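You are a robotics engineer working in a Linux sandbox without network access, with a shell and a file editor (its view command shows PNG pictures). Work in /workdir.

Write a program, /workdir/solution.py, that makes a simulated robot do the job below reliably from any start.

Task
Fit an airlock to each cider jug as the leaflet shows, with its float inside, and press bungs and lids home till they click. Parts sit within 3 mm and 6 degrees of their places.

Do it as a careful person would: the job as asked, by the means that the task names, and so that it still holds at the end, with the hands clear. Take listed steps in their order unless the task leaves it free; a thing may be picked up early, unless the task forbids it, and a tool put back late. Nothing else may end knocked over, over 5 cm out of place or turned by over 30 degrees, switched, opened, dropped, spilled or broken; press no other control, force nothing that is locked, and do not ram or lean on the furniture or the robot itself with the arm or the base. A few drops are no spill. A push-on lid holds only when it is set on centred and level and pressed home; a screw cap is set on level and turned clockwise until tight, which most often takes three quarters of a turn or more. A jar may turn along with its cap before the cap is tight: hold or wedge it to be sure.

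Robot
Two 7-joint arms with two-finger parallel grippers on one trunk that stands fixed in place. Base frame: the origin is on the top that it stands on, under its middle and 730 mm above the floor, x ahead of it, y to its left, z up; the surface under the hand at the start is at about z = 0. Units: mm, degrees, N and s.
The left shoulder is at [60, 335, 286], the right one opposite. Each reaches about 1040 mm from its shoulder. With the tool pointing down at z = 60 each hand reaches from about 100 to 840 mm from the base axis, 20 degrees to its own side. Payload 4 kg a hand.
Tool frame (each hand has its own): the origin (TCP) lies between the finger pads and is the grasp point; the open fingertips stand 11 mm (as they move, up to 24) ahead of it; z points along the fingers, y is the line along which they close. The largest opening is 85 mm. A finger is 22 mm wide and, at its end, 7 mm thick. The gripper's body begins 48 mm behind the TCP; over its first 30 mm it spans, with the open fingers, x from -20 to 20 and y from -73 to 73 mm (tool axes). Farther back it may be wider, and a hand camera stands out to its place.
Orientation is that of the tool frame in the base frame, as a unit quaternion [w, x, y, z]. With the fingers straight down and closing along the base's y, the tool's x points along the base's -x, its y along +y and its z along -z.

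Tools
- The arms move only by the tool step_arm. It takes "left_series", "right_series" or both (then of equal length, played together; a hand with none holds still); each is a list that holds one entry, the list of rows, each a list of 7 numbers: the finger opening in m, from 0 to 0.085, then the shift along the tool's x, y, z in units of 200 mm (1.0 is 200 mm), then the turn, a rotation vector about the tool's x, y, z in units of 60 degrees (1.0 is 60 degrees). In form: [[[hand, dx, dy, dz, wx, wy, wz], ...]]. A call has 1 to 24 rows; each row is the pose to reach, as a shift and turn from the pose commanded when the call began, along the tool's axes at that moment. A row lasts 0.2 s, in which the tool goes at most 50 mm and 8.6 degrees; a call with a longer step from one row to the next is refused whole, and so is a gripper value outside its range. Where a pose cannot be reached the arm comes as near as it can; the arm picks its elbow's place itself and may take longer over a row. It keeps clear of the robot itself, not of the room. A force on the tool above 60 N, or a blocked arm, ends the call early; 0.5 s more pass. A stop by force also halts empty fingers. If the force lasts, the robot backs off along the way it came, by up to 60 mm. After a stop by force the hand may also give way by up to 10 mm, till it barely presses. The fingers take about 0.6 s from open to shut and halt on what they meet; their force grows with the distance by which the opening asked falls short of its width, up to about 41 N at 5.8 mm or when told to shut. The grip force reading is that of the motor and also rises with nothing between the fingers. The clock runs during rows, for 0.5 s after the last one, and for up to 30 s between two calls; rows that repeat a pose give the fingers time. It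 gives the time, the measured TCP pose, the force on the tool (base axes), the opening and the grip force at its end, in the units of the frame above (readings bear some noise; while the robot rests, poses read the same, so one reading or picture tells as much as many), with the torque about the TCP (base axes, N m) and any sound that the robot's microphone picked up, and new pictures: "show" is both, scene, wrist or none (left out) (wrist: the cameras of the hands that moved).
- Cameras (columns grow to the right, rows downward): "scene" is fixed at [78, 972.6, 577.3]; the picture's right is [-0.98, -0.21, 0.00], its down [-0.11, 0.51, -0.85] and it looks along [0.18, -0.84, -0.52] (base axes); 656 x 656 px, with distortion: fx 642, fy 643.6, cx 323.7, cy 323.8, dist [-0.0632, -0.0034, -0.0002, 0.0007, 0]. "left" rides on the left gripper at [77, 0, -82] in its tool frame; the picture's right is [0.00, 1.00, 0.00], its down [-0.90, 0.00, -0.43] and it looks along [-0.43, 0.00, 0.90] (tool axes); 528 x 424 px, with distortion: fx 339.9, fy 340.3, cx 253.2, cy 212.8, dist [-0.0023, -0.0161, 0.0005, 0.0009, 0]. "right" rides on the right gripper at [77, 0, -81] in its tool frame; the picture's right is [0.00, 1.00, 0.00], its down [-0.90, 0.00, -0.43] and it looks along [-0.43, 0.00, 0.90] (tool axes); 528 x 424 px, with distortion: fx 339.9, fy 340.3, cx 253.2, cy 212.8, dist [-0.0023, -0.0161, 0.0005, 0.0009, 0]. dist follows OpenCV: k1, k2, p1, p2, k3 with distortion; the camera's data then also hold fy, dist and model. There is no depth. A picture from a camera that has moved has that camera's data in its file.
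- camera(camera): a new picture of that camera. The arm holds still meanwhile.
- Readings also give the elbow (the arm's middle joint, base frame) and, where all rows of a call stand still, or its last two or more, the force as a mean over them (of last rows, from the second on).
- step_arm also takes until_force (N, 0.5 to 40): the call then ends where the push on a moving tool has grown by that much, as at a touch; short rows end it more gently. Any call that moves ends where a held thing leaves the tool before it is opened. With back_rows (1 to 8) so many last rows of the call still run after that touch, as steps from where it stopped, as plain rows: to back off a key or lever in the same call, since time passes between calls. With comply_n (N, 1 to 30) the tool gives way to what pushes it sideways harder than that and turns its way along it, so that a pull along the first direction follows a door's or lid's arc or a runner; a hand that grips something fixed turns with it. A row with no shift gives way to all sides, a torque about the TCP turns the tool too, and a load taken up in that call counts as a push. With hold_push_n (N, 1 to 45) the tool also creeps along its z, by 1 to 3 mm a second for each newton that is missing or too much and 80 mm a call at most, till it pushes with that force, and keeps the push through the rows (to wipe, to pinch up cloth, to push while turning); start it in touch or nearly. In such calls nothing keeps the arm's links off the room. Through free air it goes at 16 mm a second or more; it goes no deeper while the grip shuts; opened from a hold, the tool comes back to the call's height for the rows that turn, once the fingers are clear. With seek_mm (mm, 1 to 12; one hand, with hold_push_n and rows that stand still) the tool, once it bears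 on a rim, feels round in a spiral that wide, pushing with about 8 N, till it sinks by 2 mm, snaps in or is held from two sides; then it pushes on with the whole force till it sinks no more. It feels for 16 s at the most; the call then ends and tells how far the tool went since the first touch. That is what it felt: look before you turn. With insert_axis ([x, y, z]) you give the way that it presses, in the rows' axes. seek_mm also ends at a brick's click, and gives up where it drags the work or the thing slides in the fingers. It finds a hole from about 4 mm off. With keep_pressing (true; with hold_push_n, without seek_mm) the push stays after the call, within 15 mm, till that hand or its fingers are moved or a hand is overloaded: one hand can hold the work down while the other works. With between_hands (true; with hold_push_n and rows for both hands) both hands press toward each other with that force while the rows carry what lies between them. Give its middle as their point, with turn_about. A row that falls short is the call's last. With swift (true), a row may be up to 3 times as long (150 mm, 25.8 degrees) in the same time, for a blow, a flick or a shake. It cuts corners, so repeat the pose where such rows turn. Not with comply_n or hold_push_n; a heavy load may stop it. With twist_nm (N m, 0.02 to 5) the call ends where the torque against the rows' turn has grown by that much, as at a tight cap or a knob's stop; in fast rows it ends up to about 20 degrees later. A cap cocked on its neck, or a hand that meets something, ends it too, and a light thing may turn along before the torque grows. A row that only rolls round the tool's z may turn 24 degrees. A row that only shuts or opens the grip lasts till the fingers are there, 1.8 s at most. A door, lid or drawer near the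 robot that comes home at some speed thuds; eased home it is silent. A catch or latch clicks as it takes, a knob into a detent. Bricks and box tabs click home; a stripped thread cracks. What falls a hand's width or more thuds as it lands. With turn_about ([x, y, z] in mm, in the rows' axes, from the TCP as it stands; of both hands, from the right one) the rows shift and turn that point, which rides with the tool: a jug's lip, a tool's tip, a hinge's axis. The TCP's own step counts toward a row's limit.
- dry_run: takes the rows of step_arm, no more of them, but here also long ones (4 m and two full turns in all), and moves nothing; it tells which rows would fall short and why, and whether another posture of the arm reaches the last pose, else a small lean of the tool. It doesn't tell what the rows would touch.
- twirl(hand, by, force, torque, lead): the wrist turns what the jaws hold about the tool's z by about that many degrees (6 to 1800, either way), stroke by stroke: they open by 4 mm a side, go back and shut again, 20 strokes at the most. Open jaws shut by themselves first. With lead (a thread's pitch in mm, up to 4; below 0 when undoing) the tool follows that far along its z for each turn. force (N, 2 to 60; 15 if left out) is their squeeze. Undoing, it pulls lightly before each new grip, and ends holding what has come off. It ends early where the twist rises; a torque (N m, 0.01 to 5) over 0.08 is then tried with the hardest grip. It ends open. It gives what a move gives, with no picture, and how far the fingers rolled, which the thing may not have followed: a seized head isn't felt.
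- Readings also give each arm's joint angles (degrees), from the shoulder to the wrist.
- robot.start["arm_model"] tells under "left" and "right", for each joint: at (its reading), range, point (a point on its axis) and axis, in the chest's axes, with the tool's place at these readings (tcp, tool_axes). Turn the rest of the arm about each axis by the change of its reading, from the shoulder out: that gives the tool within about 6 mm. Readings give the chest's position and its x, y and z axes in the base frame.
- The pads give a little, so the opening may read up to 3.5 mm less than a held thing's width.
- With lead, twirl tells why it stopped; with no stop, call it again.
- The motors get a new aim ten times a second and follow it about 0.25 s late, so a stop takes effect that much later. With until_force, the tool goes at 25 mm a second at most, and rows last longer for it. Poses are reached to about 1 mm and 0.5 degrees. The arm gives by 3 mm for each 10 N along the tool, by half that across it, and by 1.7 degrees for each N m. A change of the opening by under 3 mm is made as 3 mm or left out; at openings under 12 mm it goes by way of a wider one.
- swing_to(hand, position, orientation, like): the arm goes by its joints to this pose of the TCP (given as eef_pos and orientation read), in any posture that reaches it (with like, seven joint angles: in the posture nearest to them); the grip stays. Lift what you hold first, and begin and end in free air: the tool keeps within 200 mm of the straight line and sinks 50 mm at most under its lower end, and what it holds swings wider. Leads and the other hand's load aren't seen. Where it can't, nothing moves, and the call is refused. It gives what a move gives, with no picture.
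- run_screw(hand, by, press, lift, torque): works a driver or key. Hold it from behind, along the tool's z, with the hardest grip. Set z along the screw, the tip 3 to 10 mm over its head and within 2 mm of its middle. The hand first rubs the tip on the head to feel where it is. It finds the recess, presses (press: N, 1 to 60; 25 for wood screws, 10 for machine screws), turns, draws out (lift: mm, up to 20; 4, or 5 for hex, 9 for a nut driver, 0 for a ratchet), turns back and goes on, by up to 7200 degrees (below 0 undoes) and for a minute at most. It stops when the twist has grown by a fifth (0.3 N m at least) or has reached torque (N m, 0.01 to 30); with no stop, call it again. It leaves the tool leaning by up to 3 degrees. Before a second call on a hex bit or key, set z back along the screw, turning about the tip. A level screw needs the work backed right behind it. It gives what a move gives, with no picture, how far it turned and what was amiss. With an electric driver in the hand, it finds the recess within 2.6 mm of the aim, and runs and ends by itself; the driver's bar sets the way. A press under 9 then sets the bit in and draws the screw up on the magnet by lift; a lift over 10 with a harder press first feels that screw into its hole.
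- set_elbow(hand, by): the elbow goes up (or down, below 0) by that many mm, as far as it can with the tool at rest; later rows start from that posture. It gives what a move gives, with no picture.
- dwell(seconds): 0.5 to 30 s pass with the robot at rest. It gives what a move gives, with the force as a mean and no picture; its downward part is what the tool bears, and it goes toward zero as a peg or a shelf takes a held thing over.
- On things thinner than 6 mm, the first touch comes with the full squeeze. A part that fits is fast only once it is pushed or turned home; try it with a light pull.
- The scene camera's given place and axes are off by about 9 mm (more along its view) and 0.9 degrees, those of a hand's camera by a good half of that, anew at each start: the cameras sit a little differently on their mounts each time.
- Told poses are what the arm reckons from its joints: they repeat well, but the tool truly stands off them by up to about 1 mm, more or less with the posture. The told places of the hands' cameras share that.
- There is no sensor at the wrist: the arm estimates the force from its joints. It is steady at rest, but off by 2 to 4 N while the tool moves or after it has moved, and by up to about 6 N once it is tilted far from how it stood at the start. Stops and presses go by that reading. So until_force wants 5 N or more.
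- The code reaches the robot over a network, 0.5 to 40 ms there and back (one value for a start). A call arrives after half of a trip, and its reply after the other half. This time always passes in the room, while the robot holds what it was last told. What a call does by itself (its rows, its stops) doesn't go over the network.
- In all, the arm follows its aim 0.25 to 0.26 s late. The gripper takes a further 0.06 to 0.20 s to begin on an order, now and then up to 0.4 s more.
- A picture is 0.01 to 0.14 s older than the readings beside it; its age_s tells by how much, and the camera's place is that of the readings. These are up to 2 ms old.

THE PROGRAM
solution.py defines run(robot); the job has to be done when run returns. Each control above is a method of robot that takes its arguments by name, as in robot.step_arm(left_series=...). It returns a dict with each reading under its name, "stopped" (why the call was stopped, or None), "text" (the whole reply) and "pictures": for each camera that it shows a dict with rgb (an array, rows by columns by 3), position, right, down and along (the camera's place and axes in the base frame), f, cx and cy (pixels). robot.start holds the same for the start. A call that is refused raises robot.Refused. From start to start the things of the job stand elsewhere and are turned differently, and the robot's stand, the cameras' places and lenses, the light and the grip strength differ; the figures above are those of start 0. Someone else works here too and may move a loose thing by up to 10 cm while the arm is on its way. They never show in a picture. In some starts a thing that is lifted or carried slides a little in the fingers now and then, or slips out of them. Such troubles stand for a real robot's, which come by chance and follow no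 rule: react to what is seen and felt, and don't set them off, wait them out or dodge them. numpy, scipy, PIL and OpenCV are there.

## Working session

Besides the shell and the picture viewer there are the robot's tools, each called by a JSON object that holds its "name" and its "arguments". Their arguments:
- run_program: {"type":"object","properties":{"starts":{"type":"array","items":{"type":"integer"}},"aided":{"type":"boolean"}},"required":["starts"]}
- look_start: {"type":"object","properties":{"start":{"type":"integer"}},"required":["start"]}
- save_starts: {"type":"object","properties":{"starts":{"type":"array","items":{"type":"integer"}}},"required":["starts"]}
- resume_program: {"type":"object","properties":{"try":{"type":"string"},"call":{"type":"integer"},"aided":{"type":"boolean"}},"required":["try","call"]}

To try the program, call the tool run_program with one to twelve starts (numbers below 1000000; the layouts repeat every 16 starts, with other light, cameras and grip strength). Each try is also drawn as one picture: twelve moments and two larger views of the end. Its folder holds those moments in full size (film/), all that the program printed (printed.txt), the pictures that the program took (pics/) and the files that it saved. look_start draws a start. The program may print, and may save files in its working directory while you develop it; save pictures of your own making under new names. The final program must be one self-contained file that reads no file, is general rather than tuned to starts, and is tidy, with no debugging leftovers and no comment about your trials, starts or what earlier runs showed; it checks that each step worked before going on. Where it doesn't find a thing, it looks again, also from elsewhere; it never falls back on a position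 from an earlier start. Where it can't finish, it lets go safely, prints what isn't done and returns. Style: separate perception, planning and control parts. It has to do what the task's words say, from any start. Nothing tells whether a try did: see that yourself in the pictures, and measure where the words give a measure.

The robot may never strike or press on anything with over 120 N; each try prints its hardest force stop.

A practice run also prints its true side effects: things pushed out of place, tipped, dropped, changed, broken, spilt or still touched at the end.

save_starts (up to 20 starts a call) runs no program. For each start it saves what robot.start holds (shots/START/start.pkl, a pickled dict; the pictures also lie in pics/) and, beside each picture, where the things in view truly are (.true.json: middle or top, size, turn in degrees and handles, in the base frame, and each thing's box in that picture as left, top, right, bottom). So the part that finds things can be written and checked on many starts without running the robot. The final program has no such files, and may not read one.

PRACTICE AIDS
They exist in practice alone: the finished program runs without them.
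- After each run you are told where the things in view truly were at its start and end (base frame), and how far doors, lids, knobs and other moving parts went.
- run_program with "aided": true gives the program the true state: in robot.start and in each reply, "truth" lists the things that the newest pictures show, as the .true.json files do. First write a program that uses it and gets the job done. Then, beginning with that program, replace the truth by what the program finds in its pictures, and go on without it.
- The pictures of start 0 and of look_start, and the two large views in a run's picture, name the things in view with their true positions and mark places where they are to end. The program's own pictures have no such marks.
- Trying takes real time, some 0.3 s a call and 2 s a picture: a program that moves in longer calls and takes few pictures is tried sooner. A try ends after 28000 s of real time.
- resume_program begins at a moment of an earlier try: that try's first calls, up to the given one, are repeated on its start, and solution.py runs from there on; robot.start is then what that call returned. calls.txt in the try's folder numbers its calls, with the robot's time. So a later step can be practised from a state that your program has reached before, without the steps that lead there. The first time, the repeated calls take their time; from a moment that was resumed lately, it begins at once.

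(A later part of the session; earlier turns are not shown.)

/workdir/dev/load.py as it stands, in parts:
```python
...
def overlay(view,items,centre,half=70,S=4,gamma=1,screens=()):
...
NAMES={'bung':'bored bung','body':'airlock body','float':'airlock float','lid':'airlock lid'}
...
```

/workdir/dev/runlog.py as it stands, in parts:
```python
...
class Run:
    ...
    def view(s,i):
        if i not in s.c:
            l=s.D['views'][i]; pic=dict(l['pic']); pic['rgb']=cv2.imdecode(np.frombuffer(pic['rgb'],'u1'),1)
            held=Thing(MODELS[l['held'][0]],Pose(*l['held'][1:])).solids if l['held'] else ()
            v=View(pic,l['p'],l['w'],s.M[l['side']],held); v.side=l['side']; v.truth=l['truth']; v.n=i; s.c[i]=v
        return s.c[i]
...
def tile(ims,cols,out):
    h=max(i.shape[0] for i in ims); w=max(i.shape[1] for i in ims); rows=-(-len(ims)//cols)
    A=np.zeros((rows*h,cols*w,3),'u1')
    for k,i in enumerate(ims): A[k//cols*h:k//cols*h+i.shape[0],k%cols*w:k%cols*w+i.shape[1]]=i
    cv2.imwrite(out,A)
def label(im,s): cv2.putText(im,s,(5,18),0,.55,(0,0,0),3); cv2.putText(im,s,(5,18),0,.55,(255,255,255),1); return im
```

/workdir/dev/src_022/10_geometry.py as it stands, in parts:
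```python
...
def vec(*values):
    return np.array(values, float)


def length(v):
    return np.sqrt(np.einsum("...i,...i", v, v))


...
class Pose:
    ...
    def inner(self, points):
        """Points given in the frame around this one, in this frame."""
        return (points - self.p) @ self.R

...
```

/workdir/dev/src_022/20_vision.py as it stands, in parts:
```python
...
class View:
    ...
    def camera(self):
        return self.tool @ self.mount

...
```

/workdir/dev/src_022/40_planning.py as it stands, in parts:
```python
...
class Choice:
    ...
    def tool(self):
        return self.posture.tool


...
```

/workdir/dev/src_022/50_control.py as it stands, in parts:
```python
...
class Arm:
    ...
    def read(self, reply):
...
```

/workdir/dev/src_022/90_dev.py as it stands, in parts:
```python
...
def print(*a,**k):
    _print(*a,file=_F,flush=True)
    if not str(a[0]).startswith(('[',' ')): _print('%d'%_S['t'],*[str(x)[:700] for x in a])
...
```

{"name": "run_program", "arguments": {"starts": [103,135,151,112,113,114,118,120,122,124,125,126], "aided": true}}

```text
start 103: the program ran to its end; ended at 1103 s after 518 calls; force stops 0; side effects: none; picture: runs/022_start103/film.png
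truly, at the start (base frame, mm): cider carrier middle [242.0, -97.0, 76.0], turned -90.0 degrees; airlock body middle [330.0, 94.0, 17.0], turned 82.0 degrees; airlock float middle [303.0, 67.0, 18.0], turned -110.0 degrees; airlock body middle [303.0, 203.0, 58.0], turned -99.0 degrees; airlock float middle [224.0, 215.0, 27.0], turned -99.0 degrees; airlock body middle [415.0, 116.0, 16.0], turned -159.0 degrees; airlock float middle [215.0, 161.0, 27.0], turned -99.0 degrees; bored bung middle [210.0, -340.0, 23.0], turned -90.0 degrees; airlock lid middle [271.0, -306.0, 14.0], turned 77.0 degrees; bored bung middle [245.0, -395.0, 23.0], turned -90.0 degrees; airlock lid middle [340.0, -395.0, 15.0], turned -90.0 degrees; airlock lid middle [258.0, -528.0, 6.0], turned 126.0 degrees; airlock leaflet middle [546.0, -8.0, 133.0], turned -85.0 degrees; bung board middle [270.0, -395.0, 5.0], turned -90.0 degrees
truly, at the end (base frame, mm): cider carrier middle [242.0, -97.0, 76.0], turned -90.0 degrees; airlock body middle [243.0, -197.0, 178.0], turned -111.0 degrees; airlock body middle [242.0, -97.0, 178.0], turned -161.0 degrees; airlock float middle [243.0, -197.0, 191.0], turned 175.0 degrees; airlock body middle [242.0, 3.0, 178.0], turned 63.0 degrees; airlock float middle [243.0, -97.0, 191.0], turned -152.0 degrees; bored bung middle [242.0, -97.0, 152.0], turned -60.0 degrees; airlock lid middle [242.0, -97.0, 220.0], turned 91.0 degrees; bored bung middle [243.0, -197.0, 152.0], turned -119.0 degrees; airlock lid middle [242.0, 3.0, 220.0], turned -75.0 degrees; bored bung middle [242.0, 3.0, 152.0], turned -90.0 degrees; airlock lid middle [243.0, -197.0, 220.0], turned 140.0 degrees
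truly, parts that move: shaker cradle slides from -8 (shut) to 8 (open) mm: -0 at the start, -0 to -0 on the way, -0 at the end; shaker clamp screw turns from 0 (shut) to 720 (open) degrees: 0 at the start, 0 to 0 on the way, 0 at the end; shaker clamp arm turns from 0 (shut) to 110 (open) degrees: 0 at the start, 0 to 0 on the way, 0 at the end
700 Setback: the float isn't where it was.
1103 All three airlocks are fitted.
1103 VERDICT OK

start 135: the program ran to its end; ended at 1112 s after 532 calls; force stops 0; side effects: none; picture: runs/022_start135/film.png
truly, at the start (base frame, mm): cider carrier middle [242.0, -97.0, 76.0], turned -90.0 degrees; airlock body middle [331.0, 94.0, 17.0], turned 82.0 degrees; airlock body middle [303.0, 203.0, 58.0], turned -99.0 degrees; airlock body middle [415.0, 116.0, 16.0], turned -159.0 degrees; bored bung middle [210.0, -340.0, 23.0], turned -90.0 degrees; airlock lid middle [270.0, -306.0, 14.0], turned 77.0 degrees; bored bung middle [245.0, -395.0, 23.0], turned -90.0 degrees; airlock lid middle [340.0, -395.0, 15.0], turned -90.0 degrees; bored bung middle [151.0, -500.0, 17.0], turned 5.0 degrees; airlock lid middle [257.0, -528.0, 6.0], turned 126.0 degrees; airlock leaflet middle [546.0, -8.0, 133.0], turned -85.0 degrees; bung board middle [270.0, -395.0, 5.0], turned -90.0 degrees
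truly, at the end (base frame, mm): cider carrier middle [242.0, -97.0, 76.0], turned -90.0 degrees; airlock body middle [243.0, -197.0, 178.0], turned -112.0 degrees; airlock body middle [242.0, -97.0, 178.0], turned -68.0 degrees; airlock body middle [242.0, 3.0, 178.0], turned 60.0 degrees; bored bung middle [242.0, -97.0, 152.0], turned -104.0 degrees; airlock lid middle [242.0, -97.0, 220.0], turned 91.0 degrees; bored bung middle [243.0, -197.0, 152.0], turned -44.0 degrees; airlock lid middle [242.0, 3.0, 220.0], turned -73.0 degrees; bored bung middle [242.0, 3.0, 152.0], turned -120.0 degrees; airlock lid middle [243.0, -197.0, 220.0], turned 125.0 degrees; shaker plug middle [470.0, 900.0, 370.0], turned 0.0 degrees; shaker cord middle [480.0, 862.0, 202.0]
truly, parts that move: shaker clamp screw turns from 0 (shut) to 720 (open) degrees: 0 at the start, 0 to 0 on the way, 0 at the end; shaker clamp arm turns from 0 (shut) to 110 (open) degrees: 0 at the start, 0 to 0 on the way, 0 at the end; shaker clamp pad slides from 0 (shut) to 8 (open) mm: 0 at the start, 0 to 0 on the way, 0 at the end; shaker cradle slides from -8 (shut) to 8 (open) mm: -0 at the start, -0 to -0 on the way, -0 at the end
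1112 All three airlocks are fitted.
1112 VERDICT BAD !!fl:140/99/tNone !!fl:140/99/tNone !!fl:140/99/tNone

start 151: the program ran to its end; ended at 1077 s after 512 calls; force stops 0; side effects: none; picture: runs/022_start151/film.png
truly, at the start (base frame, mm): cider carrier middle [242.0, -97.0, 76.0], turned -90.0 degrees; airlock body middle [331.0, 94.0, 17.0], turned 82.0 degrees; airlock float middle [303.0, 67.0, 18.0], turned -110.0 degrees; airlock body middle [303.0, 203.0, 58.0], turned -99.0 degrees; airlock float middle [224.0, 215.0, 27.0], turned -99.0 degrees; airlock body middle [415.0, 116.0, 16.0], turned -159.0 degrees; airlock float middle [215.0, 161.0, 27.0], turned -99.0 degrees; bored bung middle [210.0, -340.0, 23.0], turned -90.0 degrees; airlock lid middle [270.0, -306.0, 14.0], turned 77.0 degrees; bored bung middle [245.0, -395.0, 23.0], turned -90.0 degrees; airlock lid middle [340.0, -395.0, 15.0], turned -90.0 degrees; bored bung middle [151.0, -500.0, 17.0], turned 5.0 degrees; airlock lid middle [257.0, -528.0, 6.0], turned 126.0 degrees; airlock leaflet middle [546.0, -8.0, 133.0], turned -85.0 degrees; bung board middle [270.0, -395.0, 5.0], turned -90.0 degrees; empty cider bottle middle [800.0, -420.0, 220.0], turned 180.0 degrees
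truly, at the end (base frame, mm): cider carrier middle [242.0, -97.0, 76.0], turned -90.0 degrees; airlock body middle [243.0, -197.0, 178.0], turned -110.0 degrees; airlock body middle [242.0, -97.0, 178.0], turned -69.0 degrees; airlock float middle [242.0, 3.0, 191.0], turned -112.0 degrees; airlock body middle [242.0, 3.0, 178.0], turned 60.0 degrees; airlock float middle [243.0, -197.0, 191.0], turned -86.0 degrees; bored bung middle [242.0, -97.0, 152.0], turned -54.0 degrees; airlock lid middle [242.0, -97.0, 220.0], turned 92.0 degrees; bored bung middle [243.0, -197.0, 152.0], turned -120.0 degrees; airlock lid middle [242.0, 3.0, 220.0], turned -74.0 degrees; bored bung middle [242.0, 3.0, 152.0], turned -89.0 degrees; airlock lid middle [243.0, -197.0, 220.0], turned 126.0 degrees
truly, parts that move: shaker cradle slides from -8 (shut) to 8 (open) mm: -0 at the start, -0 to -0 on the way, -0 at the end; shaker clamp screw turns from 0 (shut) to 720 (open) degrees: 0 at the start, 0 to 0 on the way, 0 at the end; shaker clamp arm turns from 0 (shut) to 110 (open) degrees: 0 at the start, 0 to 0 on the way, 0 at the end; shaker clamp pad slides from 0 (shut) to 8 (open) mm: 0 at the start, 0 to 0 on the way, 0 at the end
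1076 All three airlocks are fitted.
1076 VERDICT BAD !!fl:3/0/t0

start 112: the program ran to its end; ended at 984 s after 503 calls; force stops 0; side effects: none; picture: runs/022_start112/film.png
truly, at the start (base frame, mm): cider carrier middle [269.0, 180.0, 76.0], turned -87.0 degrees; airlock body middle [474.0, 476.0, 16.0], turned -82.0 degrees; airlock body middle [286.0, 484.0, 58.0], turned -88.0 degrees; airlock float middle [206.0, 482.0, 27.0], turned -88.0 degrees; airlock body middle [383.0, 390.0, 45.0], turned -94.0 degrees; airlock float middle [208.0, 427.0, 27.0], turned -88.0 degrees; bored bung middle [217.0, -29.0, 23.0], turned 148.0 degrees; airlock lid middle [305.0, -40.0, 15.0], turned -90.0 degrees; bored bung middle [245.0, -95.0, 23.0], turned -90.0 degrees; airlock lid middle [340.0, -95.0, 15.0], turned -90.0 degrees; bored bung middle [191.0, -153.0, 23.0], turned 83.0 degrees; airlock lid middle [345.0, -266.0, 6.0], turned -63.0 degrees; airlock leaflet middle [538.0, 240.0, 133.0], turned -96.0 degrees; airlock board middle [266.0, 484.0, 23.0], turned -88.0 degrees; bung board middle [270.0, -95.0, 5.0], turned -90.0 degrees
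truly, at the end (base frame, mm): cider carrier middle [269.0, 180.0, 76.0], turned -87.0 degrees; airlock body middle [264.0, 280.0, 178.0], turned -82.0 degrees; airlock body middle [275.0, 80.0, 178.0], turned 169.0 degrees; airlock body middle [270.0, 180.0, 178.0], turned -90.0 degrees; bored bung middle [269.0, 180.0, 152.0], turned -163.0 degrees; airlock lid middle [270.0, 180.0, 220.0], turned -41.0 degrees; bored bung middle [275.0, 80.0, 152.0], turned -64.0 degrees; airlock lid middle [275.0, 80.0, 220.0], turned -113.0 degrees; bored bung middle [264.0, 280.0, 152.0], turned 101.0 degrees; airlock lid middle [264.0, 280.0, 220.0], turned -30.0 degrees; airlock board middle [266.0, 484.0, 23.0], turned -88.0 degrees
636 Setback: the float isn't in the hand.
773 Setback: the left arm didn't get there: stopped in row 9 (left hand): the held thing left the tool; the commanded pose is now the measured one.
983 All three airlocks are fitted.
983 VERDICT BAD !!fl:99/0/t0

start 113: the program ran to its end; ended at 935 s after 472 calls; force stops 0; side effects: none; picture: runs/022_start113/film.png
truly, at the start (base frame, mm): cider carrier middle [277.0, 246.0, 76.0], turned -77.0 degrees; airlock body middle [407.0, 719.0, 17.0], turned 176.0 degrees; airlock float middle [260.0, 580.0, 27.0], turned -90.0 degrees; airlock body middle [522.0, 545.0, 17.0], turned 89.0 degrees; airlock float middle [260.0, 525.0, 27.0], turned -90.0 degrees; airlock body middle [436.0, 483.0, 45.0], turned 26.0 degrees; airlock float middle [260.0, 470.0, 27.0], turned -90.0 degrees; bored bung middle [260.0, 10.0, 23.0], turned -90.0 degrees; airlock lid middle [355.0, 10.0, 15.0], turned -90.0 degrees; bored bung middle [295.0, -45.0, 23.0], turned -90.0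 degrees; airlock lid middle [376.0, -46.0, 15.0], turned 95.0 degrees; bored bung middle [207.0, -142.0, 14.0], turned 45.0 degrees; airlock lid middle [356.0, -179.0, 6.0], turned 52.0 degrees; bung board middle [320.0, -45.0, 5.0], turned -90.0 degrees; airlock board middle [320.0, 525.0, 23.0], turned -90.0 degrees; airlock leaflet middle [573.0, 228.0, 133.0], turned -88.0 degrees
truly, at the end (base frame, mm): cider carrier middle [277.0, 246.0, 76.0], turned -77.0 degrees; airlock body middle [300.0, 148.0, 178.0], turned 83.0 degrees; airlock body middle [255.0, 343.0, 178.0], turned -59.0 degrees; airlock body middle [277.0, 245.0, 178.0], turned 24.0 degrees; bored bung middle [277.0, 246.0, 152.0], turned -77.0 degrees; airlock lid middle [300.0, 148.0, 220.0], turned -63.0 degrees; bored bung middle [255.0, 343.0, 152.0], turned 28.0 degrees; airlock lid middle [277.0, 245.0, 220.0], turned 93.0 degrees; bored bung middle [300.0, 148.0, 152.0], turned 58.0 degrees; airlock lid middle [255.0, 343.0, 220.0], turned 94.0 degrees; airlock board middle [320.0, 525.0, 23.0], turned -90.0 degrees
934 All three airlocks are fitted.
934 VERDICT OK

start 114: the program ran to its end; ended at 951 s after 476 calls; force stops 0; side effects: none; picture: runs/022_start114/film.png
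truly, at the start (base frame, mm): cider carrier middle [329.0, 236.0, 76.0], turned -88.0 degrees; airlock body middle [429.0, 474.0, 45.0], turned -149.0 degrees; airlock float middle [264.0, 570.0, 27.0], turned -93.0 degrees; airlock body middle [340.0, 510.0, 58.0], turned -93.0 degrees; airlock float middle [438.0, 622.0, 18.0], turned 132.0 degrees; airlock body middle [436.0, 532.0, 45.0], turned 76.0 degrees; airlock float middle [257.0, 460.0, 27.0], turned -93.0 degrees; bored bung middle [255.0, 0.0, 23.0], turned -89.0 degrees; airlock lid middle [350.0, 2.0, 15.0], turned -89.0 degrees; bored bung middle [292.0, -54.0, 23.0], turned -89.0 degrees; airlock lid middle [387.0, -52.0, 15.0], turned -89.0 degrees; bored bung middle [195.0, -71.0, 17.0], turned -62.0 degrees; airlock lid middle [332.0, -144.0, 13.0], turned 35.0 degrees; bung board middle [317.0, -54.0, 5.0], turned -89.0 degrees; airlock board middle [320.0, 512.0, 23.0], turned -93.0 degrees; airlock leaflet middle [588.0, 217.0, 133.0], turned -85.0 degrees
truly, at the end (base frame, mm): cider carrier middle [329.0, 236.0, 76.0], turned -88.0 degrees; airlock body middle [329.0, 235.0, 178.0], turned 176.0 degrees; airlock body middle [327.0, 336.0, 178.0], turned -106.0 degrees; airlock body middle [332.0, 135.0, 178.0], turned 3.0 degrees; bored bung middle [329.0, 236.0, 152.0], turned -11.0 degrees; airlock lid middle [332.0, 135.0, 220.0], turned -57.0 degrees; bored bung middle [327.0, 336.0, 152.0], turned -73.0 degrees; airlock lid middle [327.0, 336.0, 220.0], turned -42.0 degrees; bored bung middle [332.0, 136.0, 152.0], turned -7.0 degrees; airlock lid middle [329.0, 235.0, 220.0], turned 9.0 degrees; airlock board middle [320.0, 512.0, 23.0], turned -93.0 degrees
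331 Setback: the left arm didn't get there: stopped in row 5 (left hand): the held thing left the tool; the commanded pose is now the measured one.
950 All three airlocks are fitted.
950 VERDICT BAD !!fl:140/99/tNone !!fl:140/99/tNone !!fl:140/99/tNone

start 118: the program ran to its end; ended at 1078 s after 547 calls; force stops 0; side effects: none; picture: runs/022_start118/film.png
truly, at the start (base frame, mm): cider carrier middle [303.0, 243.0, 76.0], turned -90.0 degrees; airlock body middle [385.0, 575.0, 58.0], turned -90.0 degrees; airlock float middle [260.0, 580.0, 27.0], turned -90.0 degrees; airlock body middle [374.0, 345.0, 16.0], turned 11.0 degrees; airlock float middle [260.0, 525.0, 27.0], turned -90.0 degrees; airlock body middle [433.0, 521.0, 45.0], turned 127.0 degrees; airlock float middle [439.0, 426.0, 18.0], turned 141.0 degrees; bored bung middle [246.0, 32.0, 23.0], turned -22.0 degrees; airlock lid middle [355.0, 10.0, 15.0], turned -90.0 degrees; bored bung middle [269.0, -33.0, 23.0], turned 93.0 degrees; airlock lid middle [390.0, -45.0, 15.0], turned -90.0 degrees; bored bung middle [278.0, -150.0, 17.0], turned -22.0 degrees; airlock lid middle [344.0, -118.0, 15.0], turned 100.0 degrees; bung board middle [320.0, -45.0, 5.0], turned -90.0 degrees; airlock board middle [320.0, 525.0, 23.0], turned -90.0 degrees; airlock leaflet middle [574.0, 262.0, 133.0], turned -90.0 degrees
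truly, at the end (base frame, mm): cider carrier middle [303.0, 243.0, 76.0], turned -90.0 degrees; airlock body middle [303.0, 343.0, 178.0], turned -150.0 degrees; airlock body middle [304.0, 143.0, 178.0], turned -105.0 degrees; airlock float middle [304.0, 143.0, 191.0], turned -136.0 degrees; airlock body middle [304.0, 243.0, 178.0], turned 125.0 degrees; bored bung middle [303.0, 243.0, 152.0], turned 58.0 degrees; airlock lid middle [304.0, 143.0, 220.0], turned -35.0 degrees; bored bung middle [303.0, 343.0, 152.0], turned -147.0 degrees; airlock lid middle [303.0, 343.0, 220.0], turned -45.0 degrees; bored bung middle [304.0, 143.0, 152.0], turned -59.0 degrees; airlock lid middle [304.0, 243.0, 220.0], turned 100.0 degrees; airlock board middle [320.0, 525.0, 23.0], turned -90.0 degrees
678 Setback: the body didn't go in.
911 Setback: the left arm was stopped: stopped (left hand): the held thing left the tool; the commanded pose is now the measured one.
1077 All three airlocks are fitted.
1077 VERDICT OK

start 120: the program ran to its end; ended at 847 s after 438 calls; force stops 0; side effects: none; picture: runs/022_start120/film.png
truly, at the start (base frame, mm): cider carrier middle [276.0, 256.0, 76.0], turned -92.0 degrees; airlock body middle [424.0, 623.0, 45.0], turned 5.0 degrees; airlock float middle [260.0, 580.0, 27.0], turned -90.0 degrees; airlock body middle [439.0, 539.0, 45.0], turned -35.0 degrees; airlock float middle [260.0, 525.0, 27.0], turned -90.0 degrees; airlock body middle [385.0, 475.0, 58.0], turned -90.0 degrees; airlock float middle [260.0, 470.0, 27.0], turned -90.0 degrees; bored bung middle [260.0, 10.0, 23.0], turned -90.0 degrees; airlock lid middle [334.0, 38.0, 15.0], turned 67.0 degrees; bored bung middle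 [295.0, -45.0, 23.0], turned -90.0 degrees; airlock lid middle [406.0, -82.0, 15.0], turned 176.0 degrees; bored bung middle [188.0, -64.0, 17.0], turned 65.0 degrees; airlock lid middle [329.0, -107.0, 15.0], turned -113.0 degrees; airlock board middle [320.0, 525.0, 23.0], turned -90.0 degrees; airlock leaflet middle [618.0, 305.0, 133.0], turned -90.0 degrees; bung board middle [320.0, -45.0, 5.0], turned -90.0 degrees
truly, at the end (base frame, mm): cider carrier middle [276.0, 256.0, 76.0], turned -92.0 degrees; airlock body middle [280.0, 356.0, 178.0], turned -58.0 degrees; airlock body middle [273.0, 156.0, 178.0], turned -111.0 degrees; airlock body middle [276.0, 256.0, 178.0], turned -91.0 degrees; bored bung middle [280.0, 356.0, 152.0], turned -77.0 degrees; airlock lid middle [280.0, 356.0, 220.0], turned 97.0 degrees; bored bung middle [276.0, 256.0, 152.0], turned -92.0 degrees; airlock lid middle [276.0, 256.0, 220.0], turned -111.0 degrees; bored bung middle [273.0, 156.0, 152.0], turned 7.0 degrees; airlock lid middle [273.0, 156.0, 220.0], turned -70.0 degrees; airlock board middle [320.0, 525.0, 23.0], turned -90.0 degrees
846 All three airlocks are fitted.
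846 VERDICT BAD !!bo:100/0/t0 !!fl:100/0/t0

start 122: the program ran to its end; ended at 1051 s after 526 calls; force stops 0; side effects: none; picture: runs/022_start122/film.png
truly, at the start (base frame, mm): cider carrier middle [294.0, 229.0, 76.0], turned -92.0 degrees; airlock body middle [431.0, 624.0, 45.0], turned 138.0 degrees; airlock float middle [260.0, 580.0, 27.0], turned -90.0 degrees; airlock body middle [340.0, 525.0, 58.0], turned -90.0 degrees; airlock float middle [234.0, 425.0, 18.0], turned -76.0 degrees; airlock body middle [438.0, 537.0, 45.0], turned -141.0 degrees; airlock float middle [260.0, 470.0, 27.0], turned -90.0 degrees; bored bung middle [260.0, 10.0, 23.0], turned -90.0 degrees; airlock lid middle [355.0, 10.0, 15.0], turned -90.0 degrees; bored bung middle [295.0, -45.0, 23.0], turned -90.0 degrees; airlock lid middle [418.0, -85.0, 15.0], turned 22.0 degrees; bored bung middle [228.0, -105.0, 23.0], turned 52.0 degrees; airlock lid middle [374.0, -177.0, 6.0], turned 81.0 degrees; airlock board middle [320.0, 525.0, 23.0], turned -90.0 degrees; bung board middle [320.0, -45.0, 5.0], turned -90.0 degrees; airlock leaflet middle [540.0, 277.0, 133.0], turned -89.0 degrees
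truly, at the end (base frame, mm): cider carrier middle [294.0, 229.0, 76.0], turned -92.0 degrees; airlock body middle [290.0, 130.0, 178.0], turned 1.0 degrees; airlock body middle [298.0, 329.0, 178.0], turned -122.0 degrees; airlock body middle [294.0, 229.0, 178.0], turned -144.0 degrees; bored bung middle [298.0, 329.0, 152.0], turned -92.0 degrees; airlock lid middle [290.0, 130.0, 220.0], turned -62.0 degrees; bored bung middle [290.0, 129.0, 152.0], turned -62.0 degrees; airlock lid middle [294.0, 229.0, 220.0], turned 4.0 degrees; bored bung middle [294.0, 229.0, 152.0], turned 139.0 degrees; airlock lid middle [298.0, 329.0, 220.0], turned -176.0 degrees; airlock board middle [320.0, 525.0, 23.0], turned -90.0 degrees
1050 All three airlocks are fitted.
1050 VERDICT BAD !!fl:198/0/t5 !!fl:98/0/t5 !!fl:3/0/t5

start 124: the program ran to its end; ended at 893 s after 463 calls; force stops 0; side effects: none; picture: runs/022_start124/film.png
truly, at the start (base frame, mm): cider carrier middle [230.0, -99.0, 76.0], turned -73.0 degrees; airlock body middle [357.0, 249.0, 58.0], turned -109.0 degrees; airlock float middle [378.0, 133.0, 10.0], turned -113.0 degrees; airlock body middle [298.0, 217.0, 58.0], turned -109.0 degrees; airlock float middle [222.0, 243.0, 27.0], turned -109.0 degrees; airlock body middle [324.0, 155.0, 58.0], turned -109.0 degrees; bored bung middle [223.0, -316.0, 23.0], turned 128.0 degrees; airlock lid middle [305.0, -340.0, 15.0], turned -90.0 degrees; bored bung middle [245.0, -395.0, 23.0], turned -90.0 degrees; airlock lid middle [331.0, -406.0, 15.0], turned -152.0 degrees; bored bung middle [168.0, -452.0, 23.0], turned -148.0 degrees; airlock lid middle [266.0, -456.0, 15.0], turned 6.0 degrees; airlock leaflet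 middle [547.0, -122.0, 133.0], turned -85.0 degrees; bung board middle [270.0, -395.0, 5.0], turned -90.0 degrees; empty cider bottle middle [800.0, -420.0, 220.0], turned 180.0 degrees; airlock board middle [279.0, 223.0, 23.0], turned -109.0 degrees
truly, at the end (base frame, mm): cider carrier middle [230.0, -99.0, 76.0], turned -73.0 degrees; airlock body middle [230.0, -99.0, 178.0], turned -106.0 degrees; airlock float middle [261.0, -194.0, 191.0], turned 154.0 degrees; airlock body middle [260.0, -195.0, 178.0], turned 148.0 degrees; airlock float middle [200.0, -3.0, 191.0], turned -153.0 degrees; airlock body middle [200.0, -3.0, 178.0], turned -121.0 degrees; bored bung middle [259.0, -195.0, 152.0], turned 115.0 degrees; airlock lid middle [230.0, -99.0, 220.0], turned -120.0 degrees; bored bung middle [201.0, -4.0, 152.0], turned -148.0 degrees; airlock lid middle [260.0, -195.0, 220.0], turned -149.0 degrees; bored bung middle [230.0, -99.0, 152.0], turned 169.0 degrees; airlock lid middle [200.0, -3.0, 220.0], turned 9.0 degrees; shaker plug middle [470.0, 900.0, 370.0], turned 0.0 degrees; shaker cord middle [480.0, 862.0, 202.0]
truly, parts that move: shaker clamp screw turns from 0 (shut) to 720 (open) degrees: 0 at the start, 0 to 0 on the way, 0 at the end; shaker clamp arm turns from 0 (shut) to 110 (open) degrees: 0 at the start, 0 to 0 on the way, 0 at the end; shaker clamp pad slides from 0 (shut) to 8 (open) mm: 0 at the start, 0 to 0 on the way, 0 at the end; shaker cradle slides from -8 (shut) to 8 (open) mm: -0 at the start, -0 to -0 on the way, -0 at the end
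892 All three airlocks are fitted.
892 VERDICT BAD !!fl:100/0/t0

start 125: the program ran to its end; ended at 1093 s after 542 calls; force stops 0; side effects: none; picture: runs/022_start125/film.png
truly, at the start (base frame, mm): cider carrier middle [223.0, 249.0, 76.0], turned -79.0 degrees; airlock body middle [285.0, 575.0, 58.0], turned -90.0 degrees; airlock float middle [336.0, 524.0, 18.0], turned 156.0 degrees; airlock body middle [240.0, 525.0, 58.0], turned -90.0 degrees; airlock float middle [160.0, 525.0, 27.0], turned -90.0 degrees; airlock body middle [335.0, 473.0, 45.0], turned -138.0 degrees; airlock float middle [344.0, 596.0, 10.0], turned 86.0 degrees; bored bung middle [160.0, 10.0, 23.0], turned -90.0 degrees; airlock lid middle [241.0, 27.0, 15.0], turned -171.0 degrees; bored bung middle [172.0, -60.0, 23.0], turned 29.0 degrees; airlock lid middle [290.0, -45.0, 15.0], turned -90.0 degrees; bored bung middle [322.0, -103.0, 23.0], turned 161.0 degrees; airlock lid middle [234.0, -122.0, 15.0], turned -2.0 degrees; airlock leaflet middle [474.0, 195.0, 133.0], turned -96.0 degrees; bung board middle [220.0, -45.0, 5.0], turned -90.0 degrees; airlock board middle [220.0, 525.0, 23.0], turned -90.0 degrees
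truly, at the end (base frame, mm): cider carrier middle [223.0, 249.0, 76.0], turned -79.0 degrees; airlock body middle [243.0, 152.0, 178.0], turned -94.0 degrees; airlock body middle [204.0, 347.0, 178.0], turned -94.0 degrees; airlock body middle [224.0, 250.0, 178.0], turned 129.0 degrees; bored bung middle [204.0, 347.0, 152.0], turned -65.0 degrees; airlock lid middle [243.0, 152.0, 220.0], turned -145.0 degrees; bored bung middle [223.0, 249.0, 152.0], turned 85.0 degrees; airlock lid middle [204.0, 347.0, 220.0], turned -33.0 degrees; bored bung middle [243.0, 151.0, 152.0], turned 144.0 degrees; airlock lid middle [224.0, 250.0, 220.0], turned 8.0 degrees; airlock board middle [220.0, 525.0, 23.0], turned -90.0 degrees
795 Setback: the float isn't where it was.
1092 All three airlocks are fitted.
1092 VERDICT BAD !!fl:3/0/t0

start 126: the program ran to its end; ended at 1790 s after 1032 calls; force stops 0; side effects: none; picture: runs/022_start126/film.png
truly, at the start (base frame, mm): cider carrier middle [281.0, 250.0, 76.0], turned -97.0 degrees; airlock body middle [388.0, 598.0, 58.0], turned -87.0 degrees; airlock float middle [451.0, 625.0, 10.0], turned -87.0 degrees; airlock body middle [345.0, 546.0, 58.0], turned -87.0 degrees; airlock float middle [265.0, 543.0, 27.0], turned -87.0 degrees; airlock body middle [437.0, 548.0, 45.0], turned 134.0 degrees; airlock float middle [419.0, 426.0, 18.0], turned 78.0 degrees; bored bung middle [253.0, 57.0, 17.0], turned 62.0 degrees; airlock lid middle [361.0, 26.0, 15.0], turned -156.0 degrees; bored bung middle [295.0, -45.0, 23.0], turned -90.0 degrees; airlock lid middle [377.0, -59.0, 15.0], turned -8.0 degrees; bored bung middle [199.0, -118.0, 17.0], turned -48.0 degrees; airlock lid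 middle [367.0, -178.0, 6.0], turned -127.0 degrees; airlock board middle [325.0, 545.0, 23.0], turned -87.0 degrees; bung board middle [320.0, -45.0, 5.0], turned -90.0 degrees; airlock leaflet middle [594.0, 255.0, 133.0], turned -92.0 degrees
truly, at the end (base frame, mm): 
719 Setback: the left arm was stopped: stopped (left hand): the held thing left the tool; the commanded pose is now the measured one.
1180 Setback: the lid lay askew in the hand.
1234 Setback: the left arm didn't get there: stopped in row 3 (left hand): the held thing left the tool; the commanded pose is now the measured one.
1331 Setback: the lid didn't go in.
1385 Setback: the lid didn't go in.
1441 Setback: the lid didn't go in.
1494 Setback: the lid didn't go in.
1548 Setback: the lid didn't go in.
1602 Setback: the lid didn't go in.
1654 Setback: the lid didn't go in.
1709 Setback: the lid didn't go in.
1763 Setback: the lid didn't go in.
1789 Not done: 1 x lid.
1789 VERDICT BAD !!li:100/0/t0 !!fl:102/0/t0 !!fl:202/0/t0
```

```bash
cd /workdir && export OMP_NUM_THREADS=1 OPENBLAS_NUM_THREADS=1; awk '/^\[11[0-9][0-9]/{p=1} p' runs/022_start126/log.txt | sed 's/stopped stopped in row \([0-9]*\) ([a-z]* hand): the force on the too.\?/stop r\1/' | cut -c1-190 | head -75
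```

```text
[1107.4 #524 v119]    refit  lid [281.6 249.5 222.1] t0.6 s0.82 err [-0.4 -0.5  1.1] tilt 0 moved [0.3 0.1 2.1] col 0.84
[1115.9 #529 v119]    stop r8 [281.3 249.8 251.5] f [ 2.3 -1.   0.8] w 0.0 32.0
[1122.6 #535 v119]    heard snap f [ 1.5 -3.5 16.8]
[1124.7 #536 v119]    pressed right True top [281.3 249.4 250.4]
[1124.7 #536 v119] ERRAND lid [ 367.1 -178.2    6. ] t0 left jug 100 cost 0.26 lean 0 tilt 0 open+18 [ 59.  55.   0.  73.   0.  52. 106.]
[1144.9 #547 v120]    refit  lid [ 367.6 -178.1    6.1] t0.0 s0.73 err [ 0.6 -0.1  0.1] tilt 0 moved [0.6 0.2 0.1] col 0.87
[1154.0 #552 v121]    inhand s0.65 d [ 0.1 -0.1  0.1] turn 0.1 tilt 0.3 err [0.7 0.5 0.3] tilt 0 w 38.0 16.6
[1163.0 #558 v123]    inhand FAIL
[1163.0 #558 v123] SET_DOWN
[1176.7 #564 v123]    stop r10 [ 359.9 -271.1   19.7] f [0.2 1.1 3.2] w 37.6 10.6
Setback: the lid lay askew in the hand.
[1181.8 #569 v123] LOOK AROUND [ 359.7 -269.7   86. ]
[1200.3 #580 v127] update props {'carrier': ([281.0, 249.0], 0.86), 'rack': ([326.0, 546.0], 0.72), 'board': ([320.0, -44.0], 0.87), 'bench': ([499.0, 600.0], 0.73), 'leaflet': ([496.0, 258.
      lid [ 368 -271    6] t0 0.79
[1200.3 #580 v127] ERRAND lid [ 367.6 -271.2    6. ] t0 left jug 100 cost 0.17 lean 0 tilt 0 open+18 [ 63.  66.   0.  46.  -0.  67. 117.]
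[1209.3 #584 v128]    refit  lid [ 367.5 -271.6    6. ] t0.0 s0.77 err [0.5 0.4 0. ] tilt 0 moved [-0.1 -0.4  0. ] col 0.87
[1218.2 #589 v129]    inhand s0.65 d [ 0.3 -0.   0. ] turn 0.1 tilt 0.3 err [ 0.5 -0.1  0.2] tilt 1 w 38.0 16.4
[1227.7 #595 v131]    inhand FAIL
[1227.7 #595 v131] SET_DOWN
[1234.8 #598 v131]    heard thud f [-0.1  1.8  0.9]
[1234.8 #598 v131]    stopped stopped in row 3 (left hand): the held thing left the tool; the commanded pose is now the measured one [ 359.9 -269.5   90.9] f [-0.1  1.8  0.9] w 34.0 0.0
Setback: the left arm didn't get there: stopped in row 3 (left hand): the held thing left the tool; the commanded pose is now the measured one.
[1237.3 #601 v131] LOOK AROUND [ 359.9 -269.5   90.9]
[1255.7 #612 v135] update props {'carrier': ([281.0, 249.0], 0.86), 'rack': ([326.0, 546.0], 0.72), 'board': ([320.0, -44.0], 0.87), 'bench': ([499.0, 600.0], 0.73), 'leaflet': ([496.0, 258.
      lid [ 371 -242    6] t0 0.79
[1255.7 #612 v135] ERRAND lid [ 370.5 -242.3    6. ] t0 left jug 100 cost 0.17 lean 0 tilt 0 open+18 [ 62.  62.   0.  55.   0.  62. 118.]
[1264.6 #616 v136]    refit  lid [ 371.  -242.3    6.1] t0.0 s0.68 err [ 1.  -0.3  0.1] tilt 180 moved [ 0.5 -0.   0.1] col 0.87
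[1273.9 #621 v137]    inhand s0.63 d [ 1.2 -0.   0. ] turn 0.0 tilt 0.2 err [0.9 0.1 0.4] tilt 180 w 37.2 16.5
[1282.9 #627 v139]    inhand s0.70 d [ 0. -0. -0.] turn 0.2 tilt 0.4 err [0.4 0.3 1.3] tilt 180 w 37.2 16.4
[1282.9 #627 v139]    refit  body [295.1 348.9 177.7] t0.2 s0.80 err [ 0.1 -0.1 -0.3] tilt 0 moved [ 0.8  0.4 -0.3] col 0.96
[1282.9 #627 v139]    seat [295.1 349.1 213.7] vs nominal [ 0.8  0.6 -0.3]
[1289.4 #631 v139]    stop r8  [296.2 349.7 248.7] f [-1.1  1.6  1.7] w 37.2 16.4
[1294.2 #635 v139]    stop r7  [297.1 349.7 248.6] f [-0.8  1.   1.7] w 37.2 16.5
[1299.2 #639 v139]    stop r8  [294.5 349.8 248.8] f [0.2 2.4 2.4] w 37.2 16.5
[1304.3 #643 v139]    stop r8  [296.8 350.5 248.5] f [-0.1  0.9  1.9] w 37.2 16.4
[1309.3 #647 v139]    stop r8  [296.2 349.2 248.7] f [-0.1  1.9  0.9] w 37.2 16.2
[1314.6 #651 v139]    stop r9  [297.6 350.3 248.4] f [-0.5  1.6  1.4] w 37.2 16.6
[1319.8 #655 v139]    stop r9  [295.1 348.2 248.5] f [-0.3  0.4  0.7] w 37.2 17.0
[1324.9 #659 v139]    stop r8  [295.8 351.  248.6] f [0.2 1.8 2. ] w 37.2 16.4
[1329.9 #663 v139]    stop r8  [297.9 349.2 248.5] f [2.  1.5 2.2] w 37.2 16.4
Setback: the lid didn't go in.
[1336.7 #671 v141]    inhand s0.73 d [-0.1 -0.  -0. ] turn 0.2 tilt 0.2 err [0.4 0.4 1.3] tilt 180 w 37.2 16.4
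[1336.7 #671 v141]    refit  body [295.3 348.8 177.9] t0.2 s0.81 err [ 0.3 -0.2 -0.1] tilt 0 moved [ 0.2 -0.3 -0.1] col 0.96
[1336.7 #671 v141]    seat [295.2 348.9 213.9] vs nominal [ 0.1 -0.2 -0.1]
[1343.3 #675 v141]    stop r8  [295.6 349.9 248.7] f [-1.8  1.6  1.2] w 37.2 16.0
[1348.2 #679 v141]    stop r7  [297.5 350.  248.7] f [-1.   1.4  1.9] w 37.2 16.4
[1353.2 #683 v141]    stop r8  [295.3 350.  248.4] f [0.3 2.  2.7] w 37.2 16.7
[1358.4 #687 v141]    stop r9  [296.  350.6 248.6] f [-0.1  0.9  2.2] w 37.2 16.8
[1363.8 #691 v141]    stop r10 [296.4 348.6 248.5] f [0.  1.3 0.5] w 37.2 16.5
[1369.0 #695 v141]    stop r9  [297.1 351.6 248.5] f [-0.4  1.2  3.4] w 37.2 16.5
[1374.0 #699 v141]    stop r8  [295.1 348.7 248.3] f [-0.6  1.   1.9] w 37.2 16.5
[1379.0 #703 v141]    stop r8  [295.1 351.1 248.5] f [0.7 1.1 0.9] w 37.2 16.6
[1384.0 #707 v141]    stop r8  [297.6 348.4 248.3] f [-0.1  1.4  1. ] w 37.2 17.0
Setback: the lid didn't go in.
[1390.8 #715 v143]    inhand s0.74 d [-0. -0. -0.] turn 0.2 tilt 0.3 err [ 0.9 -0.   0.6] tilt 180 w 37.2 16.6
[1390.8 #715 v143]    refit  body [295.2 348.8 177.8] t0.2 s0.82 err [ 0.2 -0.2 -0.2] tilt 0 moved [ 0.  -0.1 -0.2] col 0.96
[1390.8 #715 v143]    seat [295.2 348.9 213.8] vs nominal [-0.   0.  -0.2]
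[1397.5 #719 v143]    stop r8  [296.8 349.5 248.5] f [0.5 1.  2.3] w 37.2 16.9
[1402.7 #723 v143]    stop r9  [297.5 350.4 248.5] f [0.2 0.6 1.3] w 37.2 16.3
[1408.2 #727 v143]    stop r10 [295.2 350.7 248.6] f [-0.3  1.5  0.5] w 37.2 16.6
[1413.3 #731 v143]    stop r9  [296.4 351.6 248.4] f [-1.   1.3  2. ] w 37.2 16.4
[1418.8 #735 v143]    stop r10 [296.2 349.5 248.3] f [1.5 1.4 1.1] w 37.2 16.6
[1424.2 #739 v143]    stop r10 [296.6 351.1 248.7] f [-0.4  1.4  1.4] w 37.2 16.6
[1428.9 #743 v143]    stop r6  [294.5 349.1 248.4] f [0.1 1.4 2.6] w 37.2 16.6
[1434.0 #747 v143]    stop r9  [295.5 351.6 248.3] f [-0.2  0.7  2.5] w 37.2 16.1
[1439.2 #751 v143]    stop r9  [296.6 349.1 248.5] f [1.  0.5 1.9] w 37.2 16.6
Setback: the lid didn't go in.
[1446.2 #759 v145]    inhand s0.71 d [ 0.  0. -0.] turn 0.3 tilt 0.4 err [0.  0.2 1.1] tilt 180 w 37.2 16.8
[1446.2 #759 v145]    refit  body [295.1 349.  177.8] t0.2 s0.82 err [ 0.1 -0.  -0.2] tilt 0 moved [-0.1  0.  -0.2] col 0.96
[1446.2 #759 v145]    seat [295.1 349.1 213.8] vs nominal [-0.1  0.2 -0.2]
[1452.8 #763 v145]    stop r8  [296.1 350.6 248.5] f [0.3 0.6 3.3] w 37.2 16.5
[1457.8 #767 v145]    stop r8  [297.6 350.7 248.3] f [0.4 0.7 3.3] w 37.2 16.2
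[1462.9 #771 v145]    stop r8  [295.1 349.4 248.4] f [0.1 0.8 0.9] w 37.2 16.1
[1467.7 #775 v145]    stop r7  [296.8 351.5 248.5] f [-0.4  0.7  3.1] w 37.2 16.1
[1472.6 #779 v145]    stop r7  [296.  349.2 248.5] f [-0.1  1.3  2.9] w 37.2 16.4
```

```bash
cd /workdir && export OMP_NUM_THREADS=1 OPENBLAS_NUM_THREADS=1 && python dev/t57.py '022_*'
```

```text
022_start103  | 0,1>0,0 | 1,0 | 0,0    LIDS 0(0.6 -0.2 3.8) 0(-0.3 0.2 3.) 0(0.5 0.1 2.4)
022_start112  | 0,0 | 1,1 | 1,1>0,1    LIDS 0(0.1 0.6 3.4) 0(0.3 -0.4 3.1) 0(0.2 -0.2 4.)
022_start113  | 1,1>2,1 | 0,1>1,1 | 0,0>0,1    LIDS 0(0.3 0.3 3.) 0(0.1 -0.2 3.2) 0(0.4 0.1 3.6)
022_start114  | -1,0 | -1,1 | 0,0    LIDS 0(-0.2 0. 2.7) 0(-0.6 -0.5 3.6) 0(0.5 0.3 4.)
022_start118  | 0,0 | 0,0>-1,0 | 0,0    LIDS 0(-0.2 0.1 2.7) 0(0.1 0.3 3.1) 0(0.5 -0.4 4.1)
022_start120  | 0,0>0,-1>0,-2 | 1,0 | -1,1    LIDS 0(0.4 -0.2 3.4) 0(-0.2 0.2 2.8) 0(0.6 -0.6 3.)
022_start122  | 1,0 | 1,0 | 2,1>-2,1t5    LIDS 0(0.1 -0. 3.1) 0(0.1 0. 2.8) 0(0.3 -0. 3.)
022_start124  | 0,1 | 1,1 | 0,0>0,0t1>1,1    LIDS 0(-0.1 0.1 2.9) 0(1.4 0.3 3.3) 0(-0.1 0.2 2.8)
022_start125  | 1,0>2,0 | -1,0 | 1,1    LIDS 0(0. -0.3 3.) 0(0.3 -0.3 3.9) 0(-0.2 -0.1 3.)
022_start126  | -1,-1>0,-1>0,1>-1,1 | 1,1 | 0,0    LIDS 0(-0.3 -0. 2.4) 0(0.1 -0.4 2.5) 9() 9() 9() 9() 9() 9() 9() 9() 10()
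022_start135  | -1,1 | -1,0 | 1,0    LIDS 0(0.5 -0.3 2.9) 4(0.2 -0.9 3.1) 0(-0. 1. 2.8)
022_start151  | 0,0>0,0t1>0,0 | 2,2>2,3 | 1,0>0,0    LIDS 0(-0.1 0.4 2.5) 0(-0.4 -0. 3.4) 0(-0.2 0. 3.4)
```

```bash
cd /workdir && export OMP_NUM_THREADS=1 OPENBLAS_NUM_THREADS=1 && cat > dev/t59.py <<'E'
# crops round the true place of a part
exec(open('/workdir/dev/runlog.py').read())
r=Run(sys.argv[1]); name=sys.argv[2]; ims=[]; near=vec(*eval(sys.argv[3]))
for i in map(int,sys.argv[4:]):
    v=r.view(i); T=[t for t in v.truth if t['name']==NAMES[name] and not (abs(t['centre'][2]-220)<1)]
    if not T: continue
    t=min(T,key=lambda t:length(vec(*t['centre'])-near)); c=vec(*t['centre']); half=int(45*340/length(c-v.camera.p))
    im=cv2.resize(overlay(v,[],c,half,4),(300,300)); ims.append(label(im,'v%d tilt %d'%(i,t['tilt'])))
    print(i,t['centre'],t['tilt'],v.tool.inner(c).round(1),v.opening)
tile(ims,5,'/tmp/a.png')
E
python dev/t59.py 022_start126 lid 368,-250,6 124 125 126 127 128 132 133 134 135 136 121 123 131 137 139
```

```text
124 [367.0, -272.0, 6.0] 0 [-94.5  -0.9 275.3] 48.5
125 [367.0, -272.0, 6.0] 0 [-92.2 -12.4 268.5] 48.5
126 [367.0, -272.0, 6.0] 0 [-98.7  -7.2 270.2] 48.5
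127 [367.0, -272.0, 6.0] 0 [-97.3  -6.7 270.5] 48.5
128 [367.0, -272.0, 6.0] 0 [ 0.3 -1.5 83.7] 56.4
132 [370.0, -242.0, 6.0] 180 [-96.4  29.9 269.8] 48.1
133 [370.0, -242.0, 6.0] 180 [-113.4  -11.4  247.6] 48.1
134 [370.0, -242.0, 6.0] 180 [-112.7  -10.8  244.6] 48.1
135 [370.0, -242.0, 6.0] 180 [-116.6    5.5  250.7] 48.1
136 [370.0, -242.0, 6.0] 180 [ 1.7 -0.8 83.4] 56.0
121 [367.0, -179.0, 71.0] 0 [ 0.9 -0.3 18.8] 38.0
123 [365.0, 389.0, 296.0] 7 [ -4.2   0.6 -23.6] 37.2
131 [372.0, 326.0, 297.0] 8 [ -3.1   0.5 -24.3] 37.2
137 [370.0, -243.0, 71.0] 180 [ 2.1 -0.2 18.8] 37.2
139 [369.0, 323.0, 253.0] 180 [ 1.8 -0.  19.7] 37.2
```

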